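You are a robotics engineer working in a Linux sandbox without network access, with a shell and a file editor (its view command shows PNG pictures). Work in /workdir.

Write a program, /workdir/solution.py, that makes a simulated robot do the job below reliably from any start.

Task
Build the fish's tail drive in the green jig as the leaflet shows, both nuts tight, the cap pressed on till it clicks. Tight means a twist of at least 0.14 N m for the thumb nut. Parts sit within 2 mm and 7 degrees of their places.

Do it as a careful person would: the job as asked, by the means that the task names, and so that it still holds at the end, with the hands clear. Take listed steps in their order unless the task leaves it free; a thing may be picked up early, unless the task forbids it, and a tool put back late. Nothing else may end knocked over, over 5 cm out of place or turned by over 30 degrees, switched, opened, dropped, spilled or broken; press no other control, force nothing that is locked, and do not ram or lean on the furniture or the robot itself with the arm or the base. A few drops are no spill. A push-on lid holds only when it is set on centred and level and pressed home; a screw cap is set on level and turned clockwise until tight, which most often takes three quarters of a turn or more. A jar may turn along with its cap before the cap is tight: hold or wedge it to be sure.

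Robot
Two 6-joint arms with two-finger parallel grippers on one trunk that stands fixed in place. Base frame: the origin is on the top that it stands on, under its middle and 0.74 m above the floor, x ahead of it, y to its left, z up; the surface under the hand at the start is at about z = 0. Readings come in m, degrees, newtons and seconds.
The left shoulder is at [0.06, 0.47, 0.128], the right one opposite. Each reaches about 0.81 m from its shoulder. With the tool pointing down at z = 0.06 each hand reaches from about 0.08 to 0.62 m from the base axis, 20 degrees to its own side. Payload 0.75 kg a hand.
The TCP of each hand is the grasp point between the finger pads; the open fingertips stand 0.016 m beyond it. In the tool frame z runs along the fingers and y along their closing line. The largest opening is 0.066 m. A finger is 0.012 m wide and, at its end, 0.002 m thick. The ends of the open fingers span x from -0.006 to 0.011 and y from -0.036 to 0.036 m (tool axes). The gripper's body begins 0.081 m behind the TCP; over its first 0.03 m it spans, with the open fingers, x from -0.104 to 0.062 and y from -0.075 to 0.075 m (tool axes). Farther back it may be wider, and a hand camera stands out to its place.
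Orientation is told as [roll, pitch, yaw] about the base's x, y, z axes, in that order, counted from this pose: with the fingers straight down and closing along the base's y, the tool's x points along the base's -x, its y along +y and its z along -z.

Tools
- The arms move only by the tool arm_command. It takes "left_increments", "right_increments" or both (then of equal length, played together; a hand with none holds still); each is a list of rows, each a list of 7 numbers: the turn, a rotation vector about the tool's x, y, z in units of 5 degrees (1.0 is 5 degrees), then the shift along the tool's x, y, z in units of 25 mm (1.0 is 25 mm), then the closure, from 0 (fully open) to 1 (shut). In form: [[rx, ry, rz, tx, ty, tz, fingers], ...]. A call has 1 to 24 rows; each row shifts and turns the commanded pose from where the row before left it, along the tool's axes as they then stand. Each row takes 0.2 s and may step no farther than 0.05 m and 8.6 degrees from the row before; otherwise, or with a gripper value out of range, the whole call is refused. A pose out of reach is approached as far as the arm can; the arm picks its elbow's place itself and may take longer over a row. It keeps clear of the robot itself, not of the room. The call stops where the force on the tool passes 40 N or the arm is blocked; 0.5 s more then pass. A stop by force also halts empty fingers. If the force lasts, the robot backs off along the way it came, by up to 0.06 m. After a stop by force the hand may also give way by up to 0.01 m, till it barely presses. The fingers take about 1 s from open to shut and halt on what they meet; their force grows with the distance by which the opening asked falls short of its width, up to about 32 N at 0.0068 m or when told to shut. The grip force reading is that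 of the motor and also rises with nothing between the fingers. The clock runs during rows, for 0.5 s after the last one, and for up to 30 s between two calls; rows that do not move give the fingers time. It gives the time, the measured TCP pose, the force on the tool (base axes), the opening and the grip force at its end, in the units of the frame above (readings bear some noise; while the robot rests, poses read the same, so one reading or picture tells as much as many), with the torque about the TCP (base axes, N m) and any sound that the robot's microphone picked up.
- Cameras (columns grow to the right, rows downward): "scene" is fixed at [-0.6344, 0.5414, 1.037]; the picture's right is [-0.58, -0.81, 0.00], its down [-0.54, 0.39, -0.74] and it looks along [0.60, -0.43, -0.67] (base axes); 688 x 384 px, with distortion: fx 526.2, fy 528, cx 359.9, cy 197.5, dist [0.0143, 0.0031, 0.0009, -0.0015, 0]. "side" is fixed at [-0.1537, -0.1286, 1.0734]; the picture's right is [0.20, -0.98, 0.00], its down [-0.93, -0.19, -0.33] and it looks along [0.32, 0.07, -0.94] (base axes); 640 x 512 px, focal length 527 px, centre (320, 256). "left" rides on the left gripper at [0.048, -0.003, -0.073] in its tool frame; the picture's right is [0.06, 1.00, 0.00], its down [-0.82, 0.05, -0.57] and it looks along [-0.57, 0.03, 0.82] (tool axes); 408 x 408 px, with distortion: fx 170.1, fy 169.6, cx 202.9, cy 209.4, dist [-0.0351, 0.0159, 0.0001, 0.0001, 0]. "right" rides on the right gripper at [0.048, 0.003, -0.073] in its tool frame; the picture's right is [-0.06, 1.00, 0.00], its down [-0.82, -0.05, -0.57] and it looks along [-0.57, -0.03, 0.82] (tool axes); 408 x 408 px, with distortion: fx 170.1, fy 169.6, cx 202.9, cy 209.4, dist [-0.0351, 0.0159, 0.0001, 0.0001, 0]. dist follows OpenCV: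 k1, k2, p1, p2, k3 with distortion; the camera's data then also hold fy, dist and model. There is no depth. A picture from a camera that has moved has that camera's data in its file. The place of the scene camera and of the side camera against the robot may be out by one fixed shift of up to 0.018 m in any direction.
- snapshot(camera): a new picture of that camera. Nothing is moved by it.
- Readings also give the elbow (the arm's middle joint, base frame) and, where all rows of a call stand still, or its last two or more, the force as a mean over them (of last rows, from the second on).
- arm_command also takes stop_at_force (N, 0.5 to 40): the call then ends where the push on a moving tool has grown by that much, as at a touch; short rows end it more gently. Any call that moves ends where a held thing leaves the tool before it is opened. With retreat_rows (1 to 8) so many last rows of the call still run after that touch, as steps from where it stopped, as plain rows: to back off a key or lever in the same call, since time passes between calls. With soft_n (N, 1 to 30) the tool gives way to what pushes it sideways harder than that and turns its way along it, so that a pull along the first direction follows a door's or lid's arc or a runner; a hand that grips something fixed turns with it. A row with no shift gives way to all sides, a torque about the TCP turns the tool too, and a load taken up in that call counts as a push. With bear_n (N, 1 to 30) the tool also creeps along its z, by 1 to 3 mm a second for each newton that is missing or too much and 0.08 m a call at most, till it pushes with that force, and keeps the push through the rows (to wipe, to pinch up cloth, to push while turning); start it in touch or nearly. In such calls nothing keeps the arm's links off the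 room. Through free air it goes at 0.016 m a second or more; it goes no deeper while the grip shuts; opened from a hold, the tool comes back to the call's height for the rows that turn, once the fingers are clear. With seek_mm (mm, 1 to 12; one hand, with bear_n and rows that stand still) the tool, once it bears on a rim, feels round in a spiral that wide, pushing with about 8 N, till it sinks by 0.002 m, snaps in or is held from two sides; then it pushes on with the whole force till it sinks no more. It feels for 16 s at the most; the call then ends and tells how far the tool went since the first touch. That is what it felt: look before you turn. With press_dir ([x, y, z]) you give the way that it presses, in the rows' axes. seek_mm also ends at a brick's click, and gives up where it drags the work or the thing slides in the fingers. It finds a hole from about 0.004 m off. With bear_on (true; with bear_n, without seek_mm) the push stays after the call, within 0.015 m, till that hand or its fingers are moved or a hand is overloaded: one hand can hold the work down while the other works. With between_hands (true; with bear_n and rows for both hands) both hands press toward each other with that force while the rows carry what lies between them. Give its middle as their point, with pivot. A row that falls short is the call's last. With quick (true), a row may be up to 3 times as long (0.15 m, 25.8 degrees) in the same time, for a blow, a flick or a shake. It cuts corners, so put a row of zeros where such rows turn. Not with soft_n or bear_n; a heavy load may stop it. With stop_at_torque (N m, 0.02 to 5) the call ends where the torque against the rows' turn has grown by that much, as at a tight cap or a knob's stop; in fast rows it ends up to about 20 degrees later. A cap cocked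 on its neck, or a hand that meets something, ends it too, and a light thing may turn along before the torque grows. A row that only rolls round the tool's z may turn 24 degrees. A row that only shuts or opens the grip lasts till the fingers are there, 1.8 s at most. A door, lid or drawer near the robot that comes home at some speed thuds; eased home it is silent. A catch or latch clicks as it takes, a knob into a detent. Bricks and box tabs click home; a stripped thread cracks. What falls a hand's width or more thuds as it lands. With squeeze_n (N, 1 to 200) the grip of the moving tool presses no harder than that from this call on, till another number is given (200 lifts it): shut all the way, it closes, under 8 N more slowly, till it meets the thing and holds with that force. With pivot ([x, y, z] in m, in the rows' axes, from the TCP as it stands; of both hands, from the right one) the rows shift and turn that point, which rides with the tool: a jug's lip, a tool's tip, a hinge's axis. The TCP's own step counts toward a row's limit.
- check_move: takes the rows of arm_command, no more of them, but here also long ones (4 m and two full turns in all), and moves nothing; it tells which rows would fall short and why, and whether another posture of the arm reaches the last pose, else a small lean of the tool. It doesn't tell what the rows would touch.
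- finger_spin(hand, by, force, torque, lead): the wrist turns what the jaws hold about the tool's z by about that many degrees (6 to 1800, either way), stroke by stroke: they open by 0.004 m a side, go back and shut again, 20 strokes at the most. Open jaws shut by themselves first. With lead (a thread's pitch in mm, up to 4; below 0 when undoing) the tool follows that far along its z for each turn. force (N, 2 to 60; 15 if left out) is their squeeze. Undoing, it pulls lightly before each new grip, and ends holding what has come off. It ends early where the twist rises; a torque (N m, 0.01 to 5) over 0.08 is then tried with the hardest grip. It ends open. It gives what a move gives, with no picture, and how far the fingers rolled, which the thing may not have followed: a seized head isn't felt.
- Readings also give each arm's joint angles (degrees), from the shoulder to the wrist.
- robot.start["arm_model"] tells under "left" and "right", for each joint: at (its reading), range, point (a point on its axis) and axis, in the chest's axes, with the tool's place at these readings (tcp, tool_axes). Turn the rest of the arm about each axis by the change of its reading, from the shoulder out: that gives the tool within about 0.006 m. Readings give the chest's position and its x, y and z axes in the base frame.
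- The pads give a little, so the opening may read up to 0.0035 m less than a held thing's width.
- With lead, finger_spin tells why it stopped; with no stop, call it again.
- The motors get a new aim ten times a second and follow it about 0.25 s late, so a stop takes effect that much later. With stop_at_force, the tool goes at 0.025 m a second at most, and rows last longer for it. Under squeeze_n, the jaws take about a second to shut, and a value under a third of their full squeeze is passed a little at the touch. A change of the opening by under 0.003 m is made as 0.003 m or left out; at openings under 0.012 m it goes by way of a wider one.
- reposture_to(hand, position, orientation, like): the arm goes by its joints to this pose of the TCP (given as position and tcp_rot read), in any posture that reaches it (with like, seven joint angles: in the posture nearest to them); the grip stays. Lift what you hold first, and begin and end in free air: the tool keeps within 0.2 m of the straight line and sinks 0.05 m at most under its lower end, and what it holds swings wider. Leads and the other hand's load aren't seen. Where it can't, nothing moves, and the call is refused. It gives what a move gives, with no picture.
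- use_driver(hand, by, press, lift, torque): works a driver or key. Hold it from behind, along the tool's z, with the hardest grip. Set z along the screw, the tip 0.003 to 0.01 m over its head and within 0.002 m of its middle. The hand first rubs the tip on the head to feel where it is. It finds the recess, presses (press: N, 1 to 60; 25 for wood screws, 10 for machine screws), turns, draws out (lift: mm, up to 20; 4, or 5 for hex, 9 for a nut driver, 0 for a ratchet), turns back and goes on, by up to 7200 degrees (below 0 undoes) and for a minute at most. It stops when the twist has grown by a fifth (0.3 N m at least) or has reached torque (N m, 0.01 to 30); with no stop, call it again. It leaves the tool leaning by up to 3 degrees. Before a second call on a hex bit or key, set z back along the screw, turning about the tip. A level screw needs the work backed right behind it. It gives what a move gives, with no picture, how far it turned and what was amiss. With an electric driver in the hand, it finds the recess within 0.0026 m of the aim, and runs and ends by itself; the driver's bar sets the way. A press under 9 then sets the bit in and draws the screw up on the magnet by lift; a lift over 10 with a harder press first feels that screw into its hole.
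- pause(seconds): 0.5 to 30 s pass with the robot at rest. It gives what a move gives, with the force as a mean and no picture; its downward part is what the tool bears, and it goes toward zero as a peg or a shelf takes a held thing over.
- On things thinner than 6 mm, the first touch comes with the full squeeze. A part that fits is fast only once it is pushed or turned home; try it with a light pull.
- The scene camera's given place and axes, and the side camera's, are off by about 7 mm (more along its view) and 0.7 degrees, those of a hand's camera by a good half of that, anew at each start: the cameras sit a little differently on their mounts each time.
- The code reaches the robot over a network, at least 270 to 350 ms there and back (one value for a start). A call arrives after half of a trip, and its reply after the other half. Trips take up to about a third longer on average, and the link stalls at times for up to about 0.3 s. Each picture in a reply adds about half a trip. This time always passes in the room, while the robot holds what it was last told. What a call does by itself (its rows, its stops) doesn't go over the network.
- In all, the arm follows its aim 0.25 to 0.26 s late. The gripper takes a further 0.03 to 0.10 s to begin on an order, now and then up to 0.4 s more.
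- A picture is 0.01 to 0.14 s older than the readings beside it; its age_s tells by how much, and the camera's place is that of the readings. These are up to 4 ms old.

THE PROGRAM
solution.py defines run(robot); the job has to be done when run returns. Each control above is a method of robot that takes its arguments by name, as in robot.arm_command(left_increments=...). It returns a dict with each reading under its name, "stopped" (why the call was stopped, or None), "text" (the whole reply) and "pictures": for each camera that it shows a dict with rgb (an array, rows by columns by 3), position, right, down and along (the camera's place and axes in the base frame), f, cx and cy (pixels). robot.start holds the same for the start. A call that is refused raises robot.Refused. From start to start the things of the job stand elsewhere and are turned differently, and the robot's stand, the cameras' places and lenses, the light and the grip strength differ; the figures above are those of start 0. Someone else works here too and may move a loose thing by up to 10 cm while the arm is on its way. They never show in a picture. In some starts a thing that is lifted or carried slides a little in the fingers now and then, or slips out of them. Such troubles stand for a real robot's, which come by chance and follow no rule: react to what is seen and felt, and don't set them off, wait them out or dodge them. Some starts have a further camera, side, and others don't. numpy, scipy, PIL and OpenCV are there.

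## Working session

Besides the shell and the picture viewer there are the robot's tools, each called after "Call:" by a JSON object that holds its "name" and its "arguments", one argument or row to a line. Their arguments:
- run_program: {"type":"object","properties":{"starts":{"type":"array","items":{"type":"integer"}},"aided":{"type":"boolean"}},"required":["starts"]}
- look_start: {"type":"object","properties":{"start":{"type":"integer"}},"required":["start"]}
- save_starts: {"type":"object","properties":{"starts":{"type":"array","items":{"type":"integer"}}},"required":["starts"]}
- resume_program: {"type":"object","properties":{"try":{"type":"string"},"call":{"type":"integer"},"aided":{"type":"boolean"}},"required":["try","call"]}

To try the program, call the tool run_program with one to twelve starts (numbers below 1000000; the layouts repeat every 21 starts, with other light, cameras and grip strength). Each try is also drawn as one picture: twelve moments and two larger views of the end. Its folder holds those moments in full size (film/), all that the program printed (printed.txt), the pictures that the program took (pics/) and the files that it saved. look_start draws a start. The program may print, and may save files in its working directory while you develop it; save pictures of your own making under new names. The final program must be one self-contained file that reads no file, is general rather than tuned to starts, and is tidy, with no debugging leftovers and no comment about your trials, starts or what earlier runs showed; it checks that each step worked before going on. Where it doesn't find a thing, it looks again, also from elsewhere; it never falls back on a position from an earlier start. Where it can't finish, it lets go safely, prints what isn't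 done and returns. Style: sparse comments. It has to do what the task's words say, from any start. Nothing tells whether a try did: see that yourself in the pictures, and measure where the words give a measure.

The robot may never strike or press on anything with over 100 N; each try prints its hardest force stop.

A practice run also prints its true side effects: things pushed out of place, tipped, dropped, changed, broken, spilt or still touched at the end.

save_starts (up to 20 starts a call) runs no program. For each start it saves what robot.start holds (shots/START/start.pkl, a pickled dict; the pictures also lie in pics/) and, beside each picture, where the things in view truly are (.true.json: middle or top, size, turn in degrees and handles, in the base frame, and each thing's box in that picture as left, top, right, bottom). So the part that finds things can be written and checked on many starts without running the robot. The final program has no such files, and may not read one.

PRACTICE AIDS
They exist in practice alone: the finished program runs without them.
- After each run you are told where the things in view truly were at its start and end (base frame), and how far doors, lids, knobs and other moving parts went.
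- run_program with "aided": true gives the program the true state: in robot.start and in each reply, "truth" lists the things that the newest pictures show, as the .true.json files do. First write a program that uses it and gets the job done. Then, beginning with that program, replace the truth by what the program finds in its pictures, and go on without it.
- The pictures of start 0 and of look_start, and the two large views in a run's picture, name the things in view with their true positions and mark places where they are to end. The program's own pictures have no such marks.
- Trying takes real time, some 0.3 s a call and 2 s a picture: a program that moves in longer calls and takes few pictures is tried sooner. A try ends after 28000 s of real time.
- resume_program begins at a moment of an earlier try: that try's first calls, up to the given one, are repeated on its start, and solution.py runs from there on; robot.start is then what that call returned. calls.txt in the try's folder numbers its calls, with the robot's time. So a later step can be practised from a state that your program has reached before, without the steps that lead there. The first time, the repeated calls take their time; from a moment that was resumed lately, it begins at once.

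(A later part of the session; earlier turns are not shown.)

View /workdir/v/a.png

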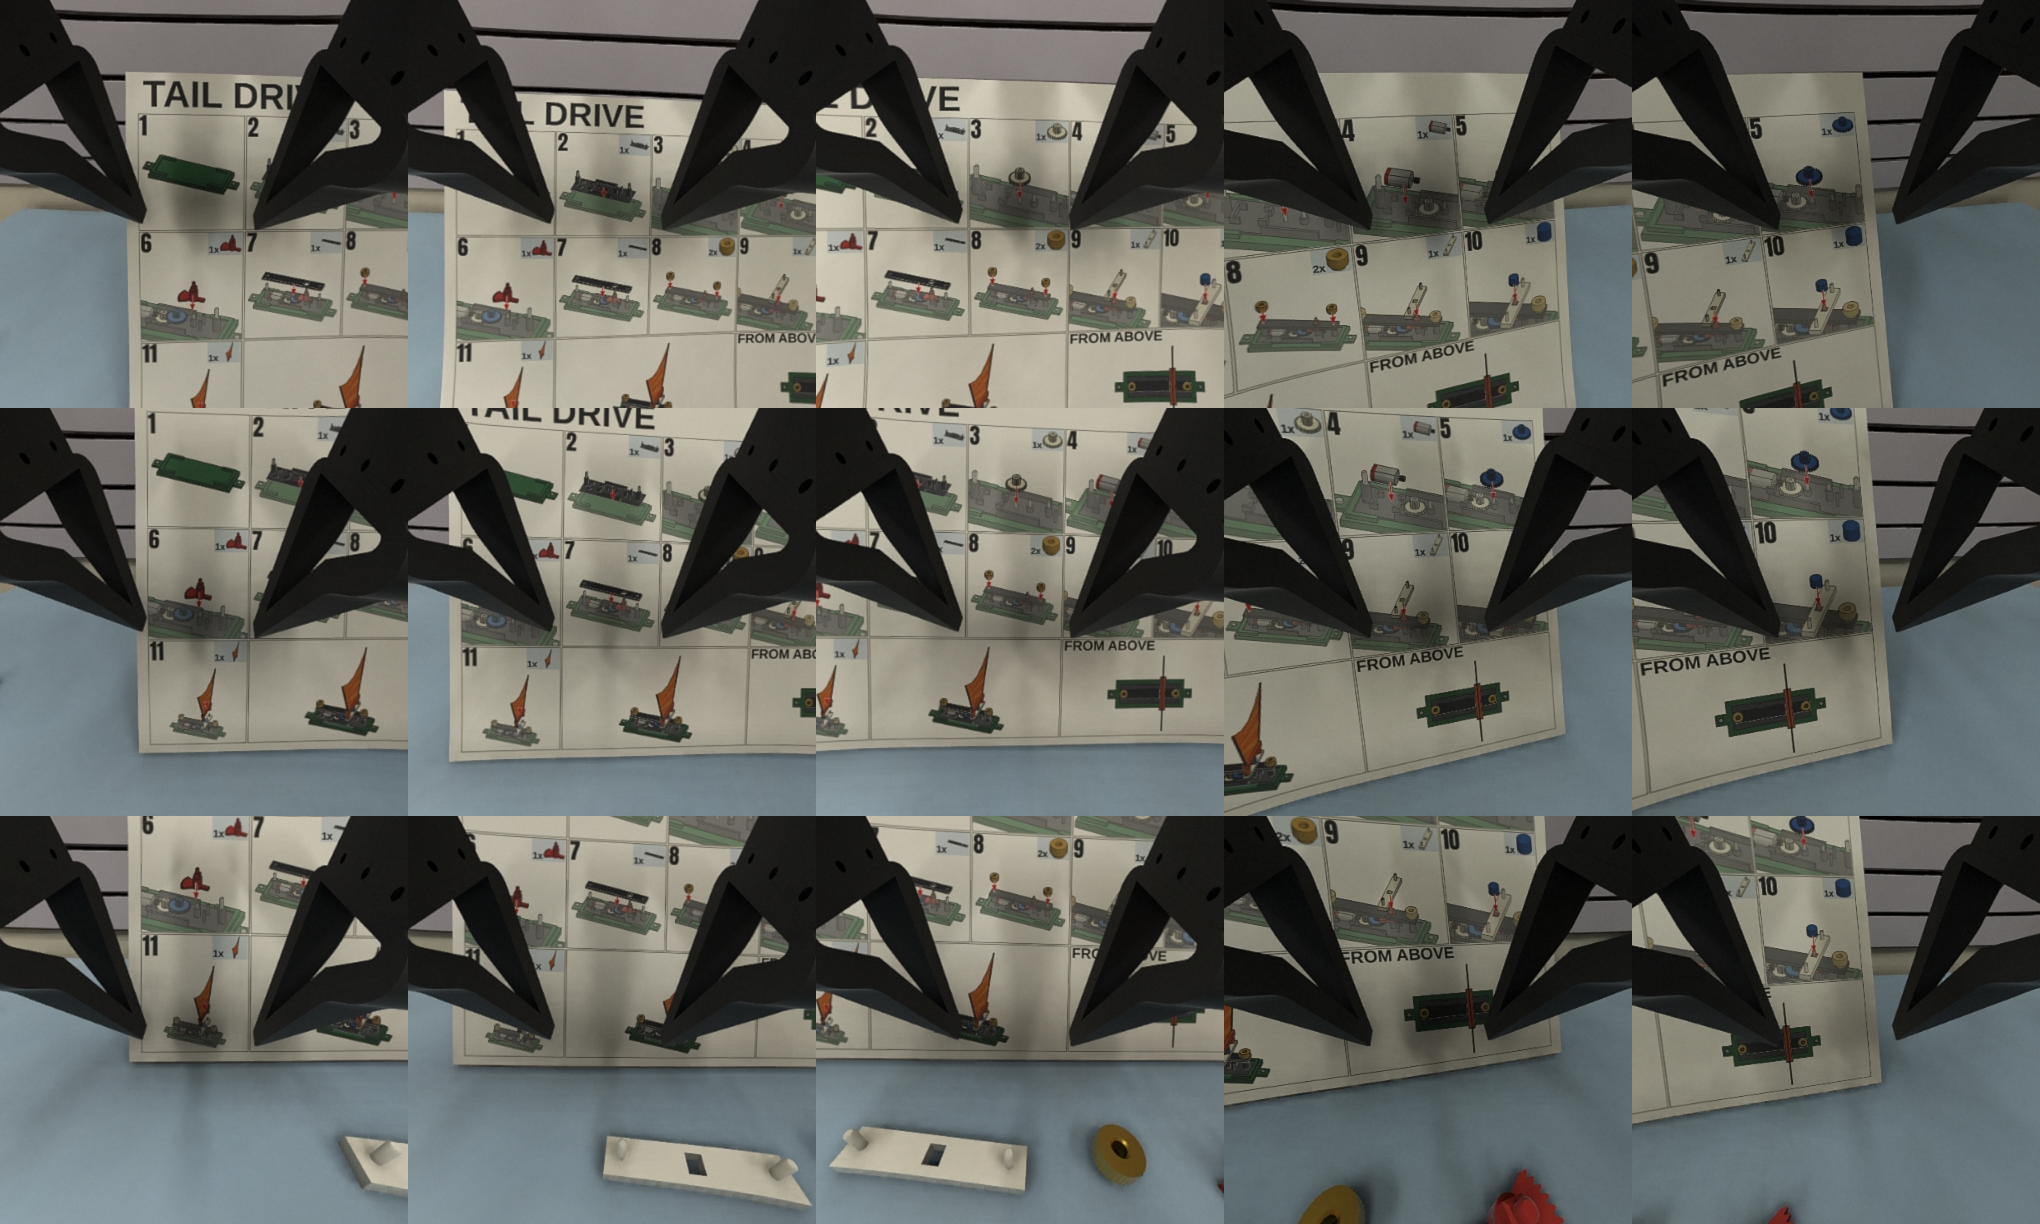

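```bash
cd /workdir; python3 -c "
import cv2,numpy as np,glob
fs=sorted(glob.glob('runs/003_start2/pics/0[0-4]*_[lr]*.png'))[2:]
ims=[cv2.rotate(cv2.imread(f),cv2.ROTATE_180) for f in fs]
def c(i,x,y,s=120): 
    a=ims[i][y:y+s,x:x+s]; a=np.clip(a*1.5,0,255).astype('uint8'); return cv2.resize(a,(500,500),interpolation=cv2.INTER_CUBIC)
L=[c(0,130,110),c(1,140,115),c(2,145,115),c(12,105,5),c(12,210,0),c(6,135,10),c(4,140,125),c(5,145,125),c(10,125,235),c(11,125,110),c(3,135,230),c(11,80,250)]
cv2.imwrite('v/a.png',np.vstack([np.hstack(L[i:i+4]) for i in (0,4,8)]))
"
```

```text
(no output)
```

View /workdir/v/a.png

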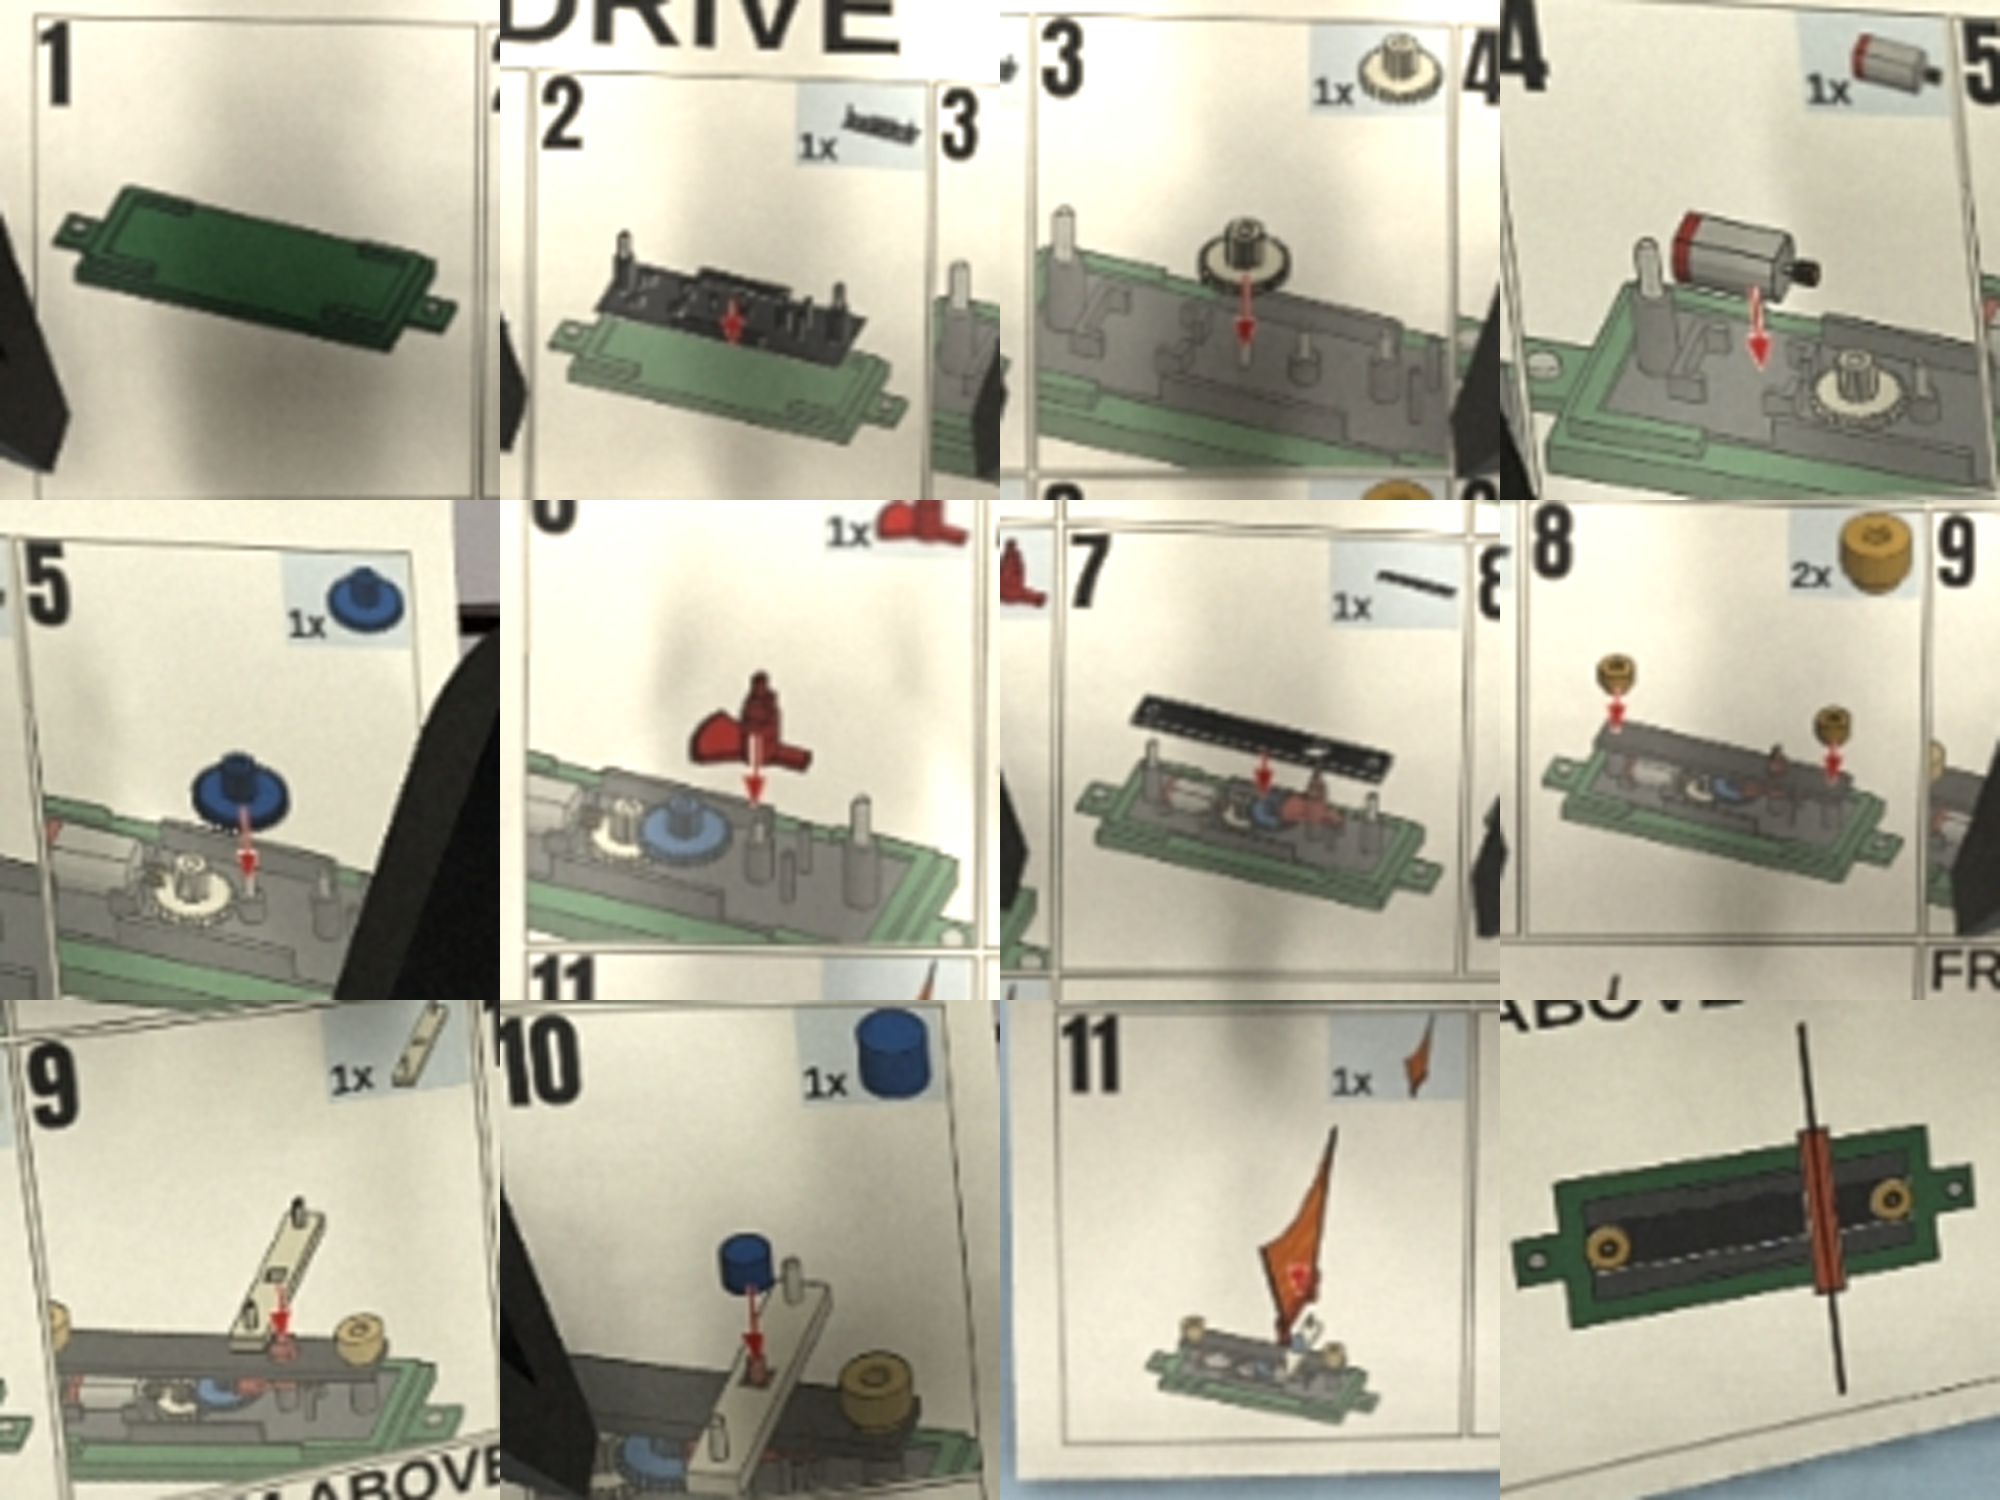

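View /workdir/runs/003_start2/film.png

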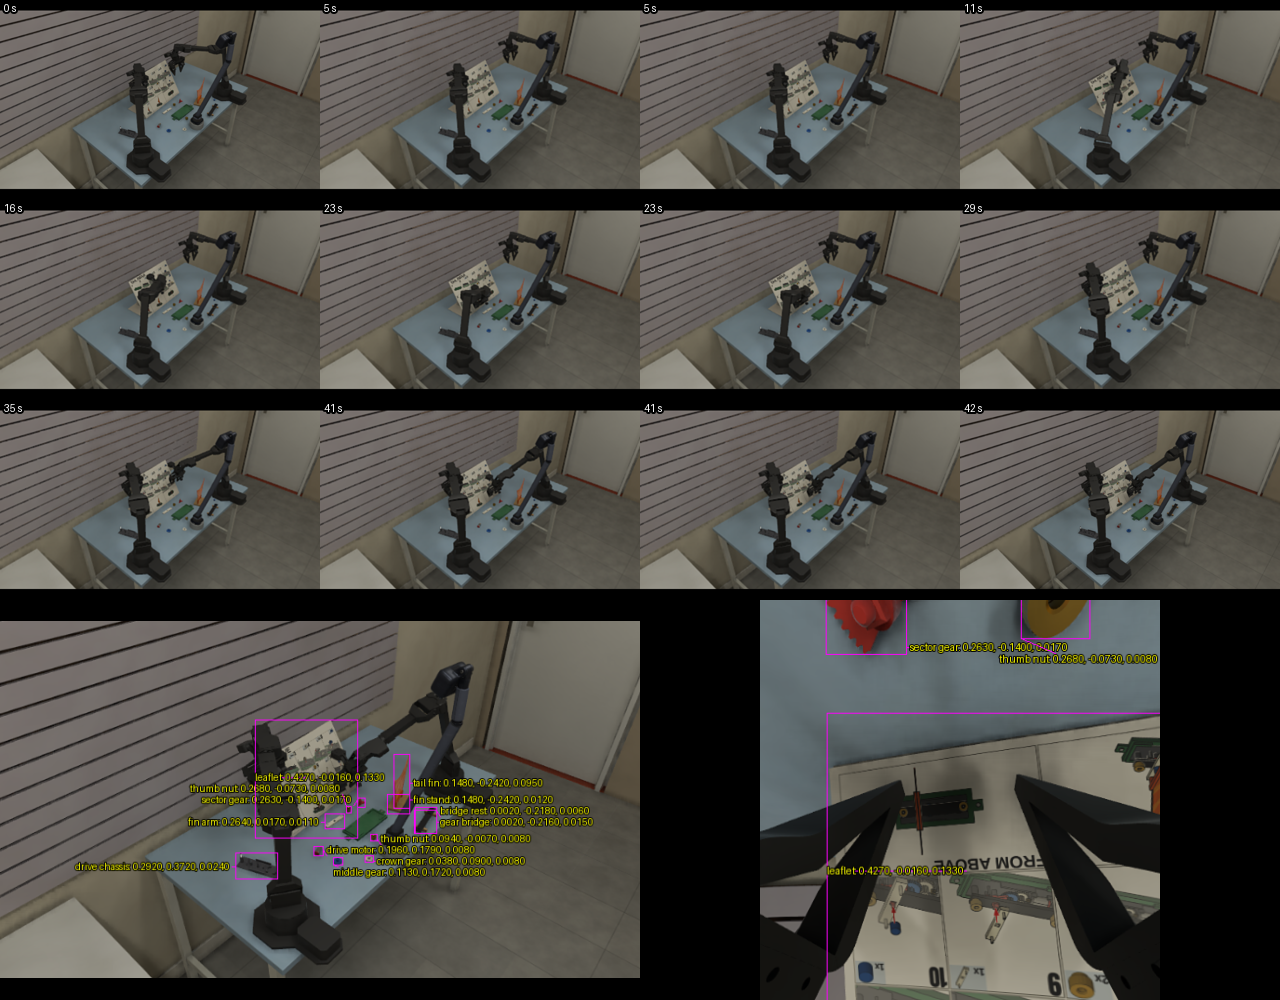

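```bash
cd /workdir; ls -la runs/003_start2/film; python3 -c "
import cv2,glob
for f in sorted(glob.glob('runs/003_start2/film/*'))[:3]: print(f,cv2.imread(f).shape)"; df -h /workdir /tmp
```

```text
total 2624
drwxr-xr-x 2 agent agent   4096 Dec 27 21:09 .
drwxr-xr-x 4 agent agent   4096 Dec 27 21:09 ..
-rw-r--r-- 1 agent agent 230765 Jan  1  1970 00_0s.png
-rw-r--r-- 1 agent agent 219818 Jan  1  1970 01_5s.png
-rw-r--r-- 1 agent agent 219818 Jan  1  1970 02_5s.png
-rw-r--r-- 1 agent agent 220368 Jan  1  1970 03_11s.png
-rw-r--r-- 1 agent agent 220011 Jan  1  1970 04_16s.png
-rw-r--r-- 1 agent agent 220396 Jan  1  1970 05_23s.png
-rw-r--r-- 1 agent agent 220396 Jan  1  1970 06_23s.png
-rw-r--r-- 1 agent agent 220153 Jan  1  1970 07_29s.png
-rw-r--r-- 1 agent agent 219482 Jan  1  1970 08_35s.png
-rw-r--r-- 1 agent agent 220128 Jan  1  1970 09_41s.png
-rw-r--r-- 1 agent agent 220128 Jan  1  1970 10_41s.png
-rw-r--r-- 1 agent agent 230958 Jan  1  1970 11_42s.png
runs/003_start2/film/00_0s.png (400, 640, 3)
runs/003_start2/film/01_5s.png (400, 640, 3)
runs/003_start2/film/02_5s.png (400, 640, 3)
Filesystem      Size  Used Avail Use% Mounted on
/dev/vda        252G  1.6G   80G   2% /
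/dev/vda        252G  1.6G   80G   2% /
```

```bash
cd /workdir; mkdir -p dev; cat > dev/x0.py <<'E'
import numpy as np, pickle
from scipy.spatial.transform import Rotation as Rot
R0=np.diag([-1.,1,-1])
def rpy(r): return Rot.from_euler('xyz',r,degrees=True).as_matrix()@R0
def torpy(R): return Rot.from_matrix(R@R0).as_euler('xyz',degrees=True)
def rows(p0,Ra,p1,Rb,g,step=0.03,rs=7):
    rv=Rot.from_matrix(Ra.T@Rb).as_rotvec(degrees=True)
    n=int(max(1,np.ceil(np.linalg.norm(p1-p0)/step),np.ceil(np.linalg.norm(rv)/rs)))
    out=[];R=Ra
    for i in range(n):
        out.append([*(rv/n/5),*(R.T@(p1-p0)/n/0.025),g]); R=R@Rot.from_rotvec(rv/n,degrees=True).as_matrix()
    return [[float(x) for x in r] for r in out]
class X:
    def __init__(s,robot):
        s.r=robot; s.s=robot.start; s.cmd={}; s.log=[]; s.g={'left':0,'right':0}
        for h in ('left','right'): s.cmd[h]=(np.array(s.s[h+'_position']),rpy([0,0,0]))
    def rec(s,tag,h):
        s.log.append(dict(tag=tag,h=h,cmd=s.cmd[h],s={k:v for k,v in s.s.items() if k not in('text','pictures')}))
    def repost(s,h,p,r):
        s.s=s.r.reposture_to(hand=h,position=list(p),orientation=list(r)); s.cmd[h]=(np.array(p,float),rpy(r)); s.rec('repost',h)
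    def go(s,h,p,r,g=None,still=0,tag='go',**kw):
        if g is not None: s.g[h]=g
        R=rpy(r) if np.ndim(r)==1 else r
        rr=rows(*s.cmd[h],np.array(p,float),R,s.g[h])+[[0]*6+[s.g[h]]]*still
        for i in range(0,len(rr),24):
            s.s=s.r.arm_command(**{h+'_increments':rr[i:i+24]},**kw)
            if s.s['stopped']: print('STOP',h,p,s.s['stopped'])
        s.cmd[h]=(np.array(p,float),R); s.rec(tag,h)
    def snap(s,c,tag=''):
        r=s.r.snapshot(camera=c)
        s.log.append(dict(tag='snap',name=tag,h=c,pic=r['pictures'][c],truth=r.get('truth'),cmd=s.cmd.get(c),s={k:v for k,v in s.s.items() if k not in('text','pictures')}))
    def save(s): pickle.dump(dict(log=s.log,start=s.r.start),open('log.pkl','wb'))
E
cat > solution.py <<'E'
import sys; sys.path.insert(0,'/workdir/dev')
from x0 import *
def run(robot):
    x=X(robot)
    T={}
    for t in robot.start['truth']: T.setdefault(t['name'],t)
    x.repost('right',[0.33,-0.2,0.3],[0,0,0])
    x.repost('left',[0.25,0.2,0.25],[0,0,0])
    def orbit(h,name,c,z,yaws,dx=0.0):
        for yw in yaws:
            R=rpy([0,0,yw])
            p=np.array([c[0],c[1],z])-R[:,0]*dx
            x.go(h,p,[0,0,yw],still=1); x.snap(h,name)
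    def visit(h,name,z,yaws,dx=0.0,c=None,up=0.12):
        c=T[name]['centre'] if c is None else c
        x.go(h,[*x.cmd[h][0][:2],max(up,x.cmd[h][0][2])],x.cmd[h][1])
        x.go(h,[c[0],c[1],up],[0,0,yaws[0]])
        orbit(h,name,c,z,yaws,dx)
        x.go(h,[*x.cmd[h][0][:2],up],x.cmd[h][1])
    visit('left','drive chassis',0.085,[-170,-125,-80,-35,10,55],0.02)
    visit('left','crown gear',0.05,[55,-35,-125],0.0)
    visit('left','middle gear',0.05,[-125,-35,55],0.0)
    visit('left','drive motor',0.05,[70,25,-20,-65,-110],0.0)
    visit('left','sector gear',0.065,[-110,-65,-20,25,70],0.0,c=[0.338,0.046])
    visit('left','thumb nut',0.05,[25,-65],0.0,c=[0.254,0.013])
    visit('left','jig',0.08,[-90,-45,0,45],0.02,c=[0.17,0.04])
    x.go('left',[0.3,0.3,0.2],[0,0,0])
    x.go('right',[0.25,-0.1,0.3],[0,0,0])
    visit('right','fin arm',0.055,[71,26,-19],0.01)
    x.save()
E
```

```text
(no output)
```

Call:
{"name": "run_program", "arguments": {
  "starts": [4],
  "aided": true
}}

```text
start 4: the program ran to its end; ended at 125 s after 91 calls; force stops 0; side effects: none; picture: runs/004_start4/film.png
truly, at the start (base frame, m): drive chassis middle [0.125, 0.258, 0.024], turned -125.0 degrees; drive motor middle [0.349, 0.408, 0.008], turned 70.0 degrees; crown gear middle [0.225, 0.255, 0.008], turned 63.0 degrees; middle gear middle [0.216, 0.433, 0.008], turned 66.0 degrees; sector gear middle [0.338, 0.046, 0.017], turned -20.0 degrees; gear bridge middle [0.03, -0.198, 0.015], turned -123.0 degrees; fin arm middle [0.247, -0.109, 0.011], turned 71.0 degrees; tail fin middle [0.19, -0.265, 0.095], turned 29.0 degrees; thumb nut middle [0.254, 0.013, 0.008], turned -12.0 degrees; thumb nut middle [0.33, -0.194, 0.008], turned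 -132.0 degrees; shaft cap middle [0.068, -0.343, 0.007], turned 45.0 degrees; leaflet middle [0.494, 0.081, 0.133], turned -95.0 degrees; fin stand middle [0.19, -0.265, 0.012], turned -61.0 degrees; bridge rest middle [0.029, -0.2, 0.006], turned -123.0 degrees
truly, at the end (base frame, m): drive chassis middle [0.125, 0.258, 0.024], turned -125.0 degrees; drive motor middle [0.349, 0.408, 0.008], turned 70.0 degrees; crown gear middle [0.225, 0.255, 0.008], turned 63.0 degrees; middle gear middle [0.216, 0.433, 0.008], turned 66.0 degrees; sector gear middle [0.338, 0.046, 0.017], turned -20.0 degrees; gear bridge middle [0.03, -0.198, 0.015], turned -123.0 degrees; fin arm middle [0.247, -0.109, 0.011], turned 71.0 degrees; tail fin middle [0.19, -0.265, 0.095], turned 29.0 degrees; thumb nut middle [0.254, 0.013, 0.008], turned -12.0 degrees; thumb nut middle [0.33, -0.194, 0.008], turned -132.0 degrees; shaft cap middle [0.068, -0.343, 0.007], turned 45.0 degrees; fin stand middle [0.19, -0.265, 0.012], turned -61.0 degrees; bridge rest middle [0.029, -0.2, 0.006], turned -123.0 degrees; leaflet middle [0.494, 0.081, 0.133], turned -95.0 degrees
```

```bash
cd /workdir; cat > dev/sheet.py <<'E'
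import cv2,numpy as np
def sheet(ims,cols,out='/workdir/v/a.png'):
    h,w=ims[0].shape[:2]
    ims=list(ims)+[np.zeros_like(ims[0])]*(-len(ims)%cols)
    cv2.imwrite(out,np.vstack([np.hstack(ims[i:i+cols]) for i in range(0,len(ims),cols)]))
def crop(rgb,x0,y0,w,h,k,gam=0.7,lab=None):
    a=rgb[y0:y0+h,x0:x0+w,::-1]; a=(255*(a/255.)**gam).astype('uint8')
    a=cv2.resize(a,None,fx=k,fy=k,interpolation=cv2.INTER_CUBIC)
    if lab is not None: cv2.putText(a,str(lab),(5,20),0,0.7,(0,255,255),2)
    return a
E
python3 -c "
import sys; sys.path.insert(0,'dev')
from sheet import *; import pickle
L=pickle.load(open('runs/004_start4/log.pkl','rb'))['log']
S=[l for l in L if l['tag']=='snap']
sheet([crop(l['pic']['rgb'],54,0,300,260,2.2,0.55,i) for i,l in enumerate(S[:6])],3)
sheet([crop(l['pic']['rgb'],154,100,100,100,4,0.7,i+6) for i,l in enumerate(S[6:24])],5,'v/b.png')
"
```

```text
(no output)
```

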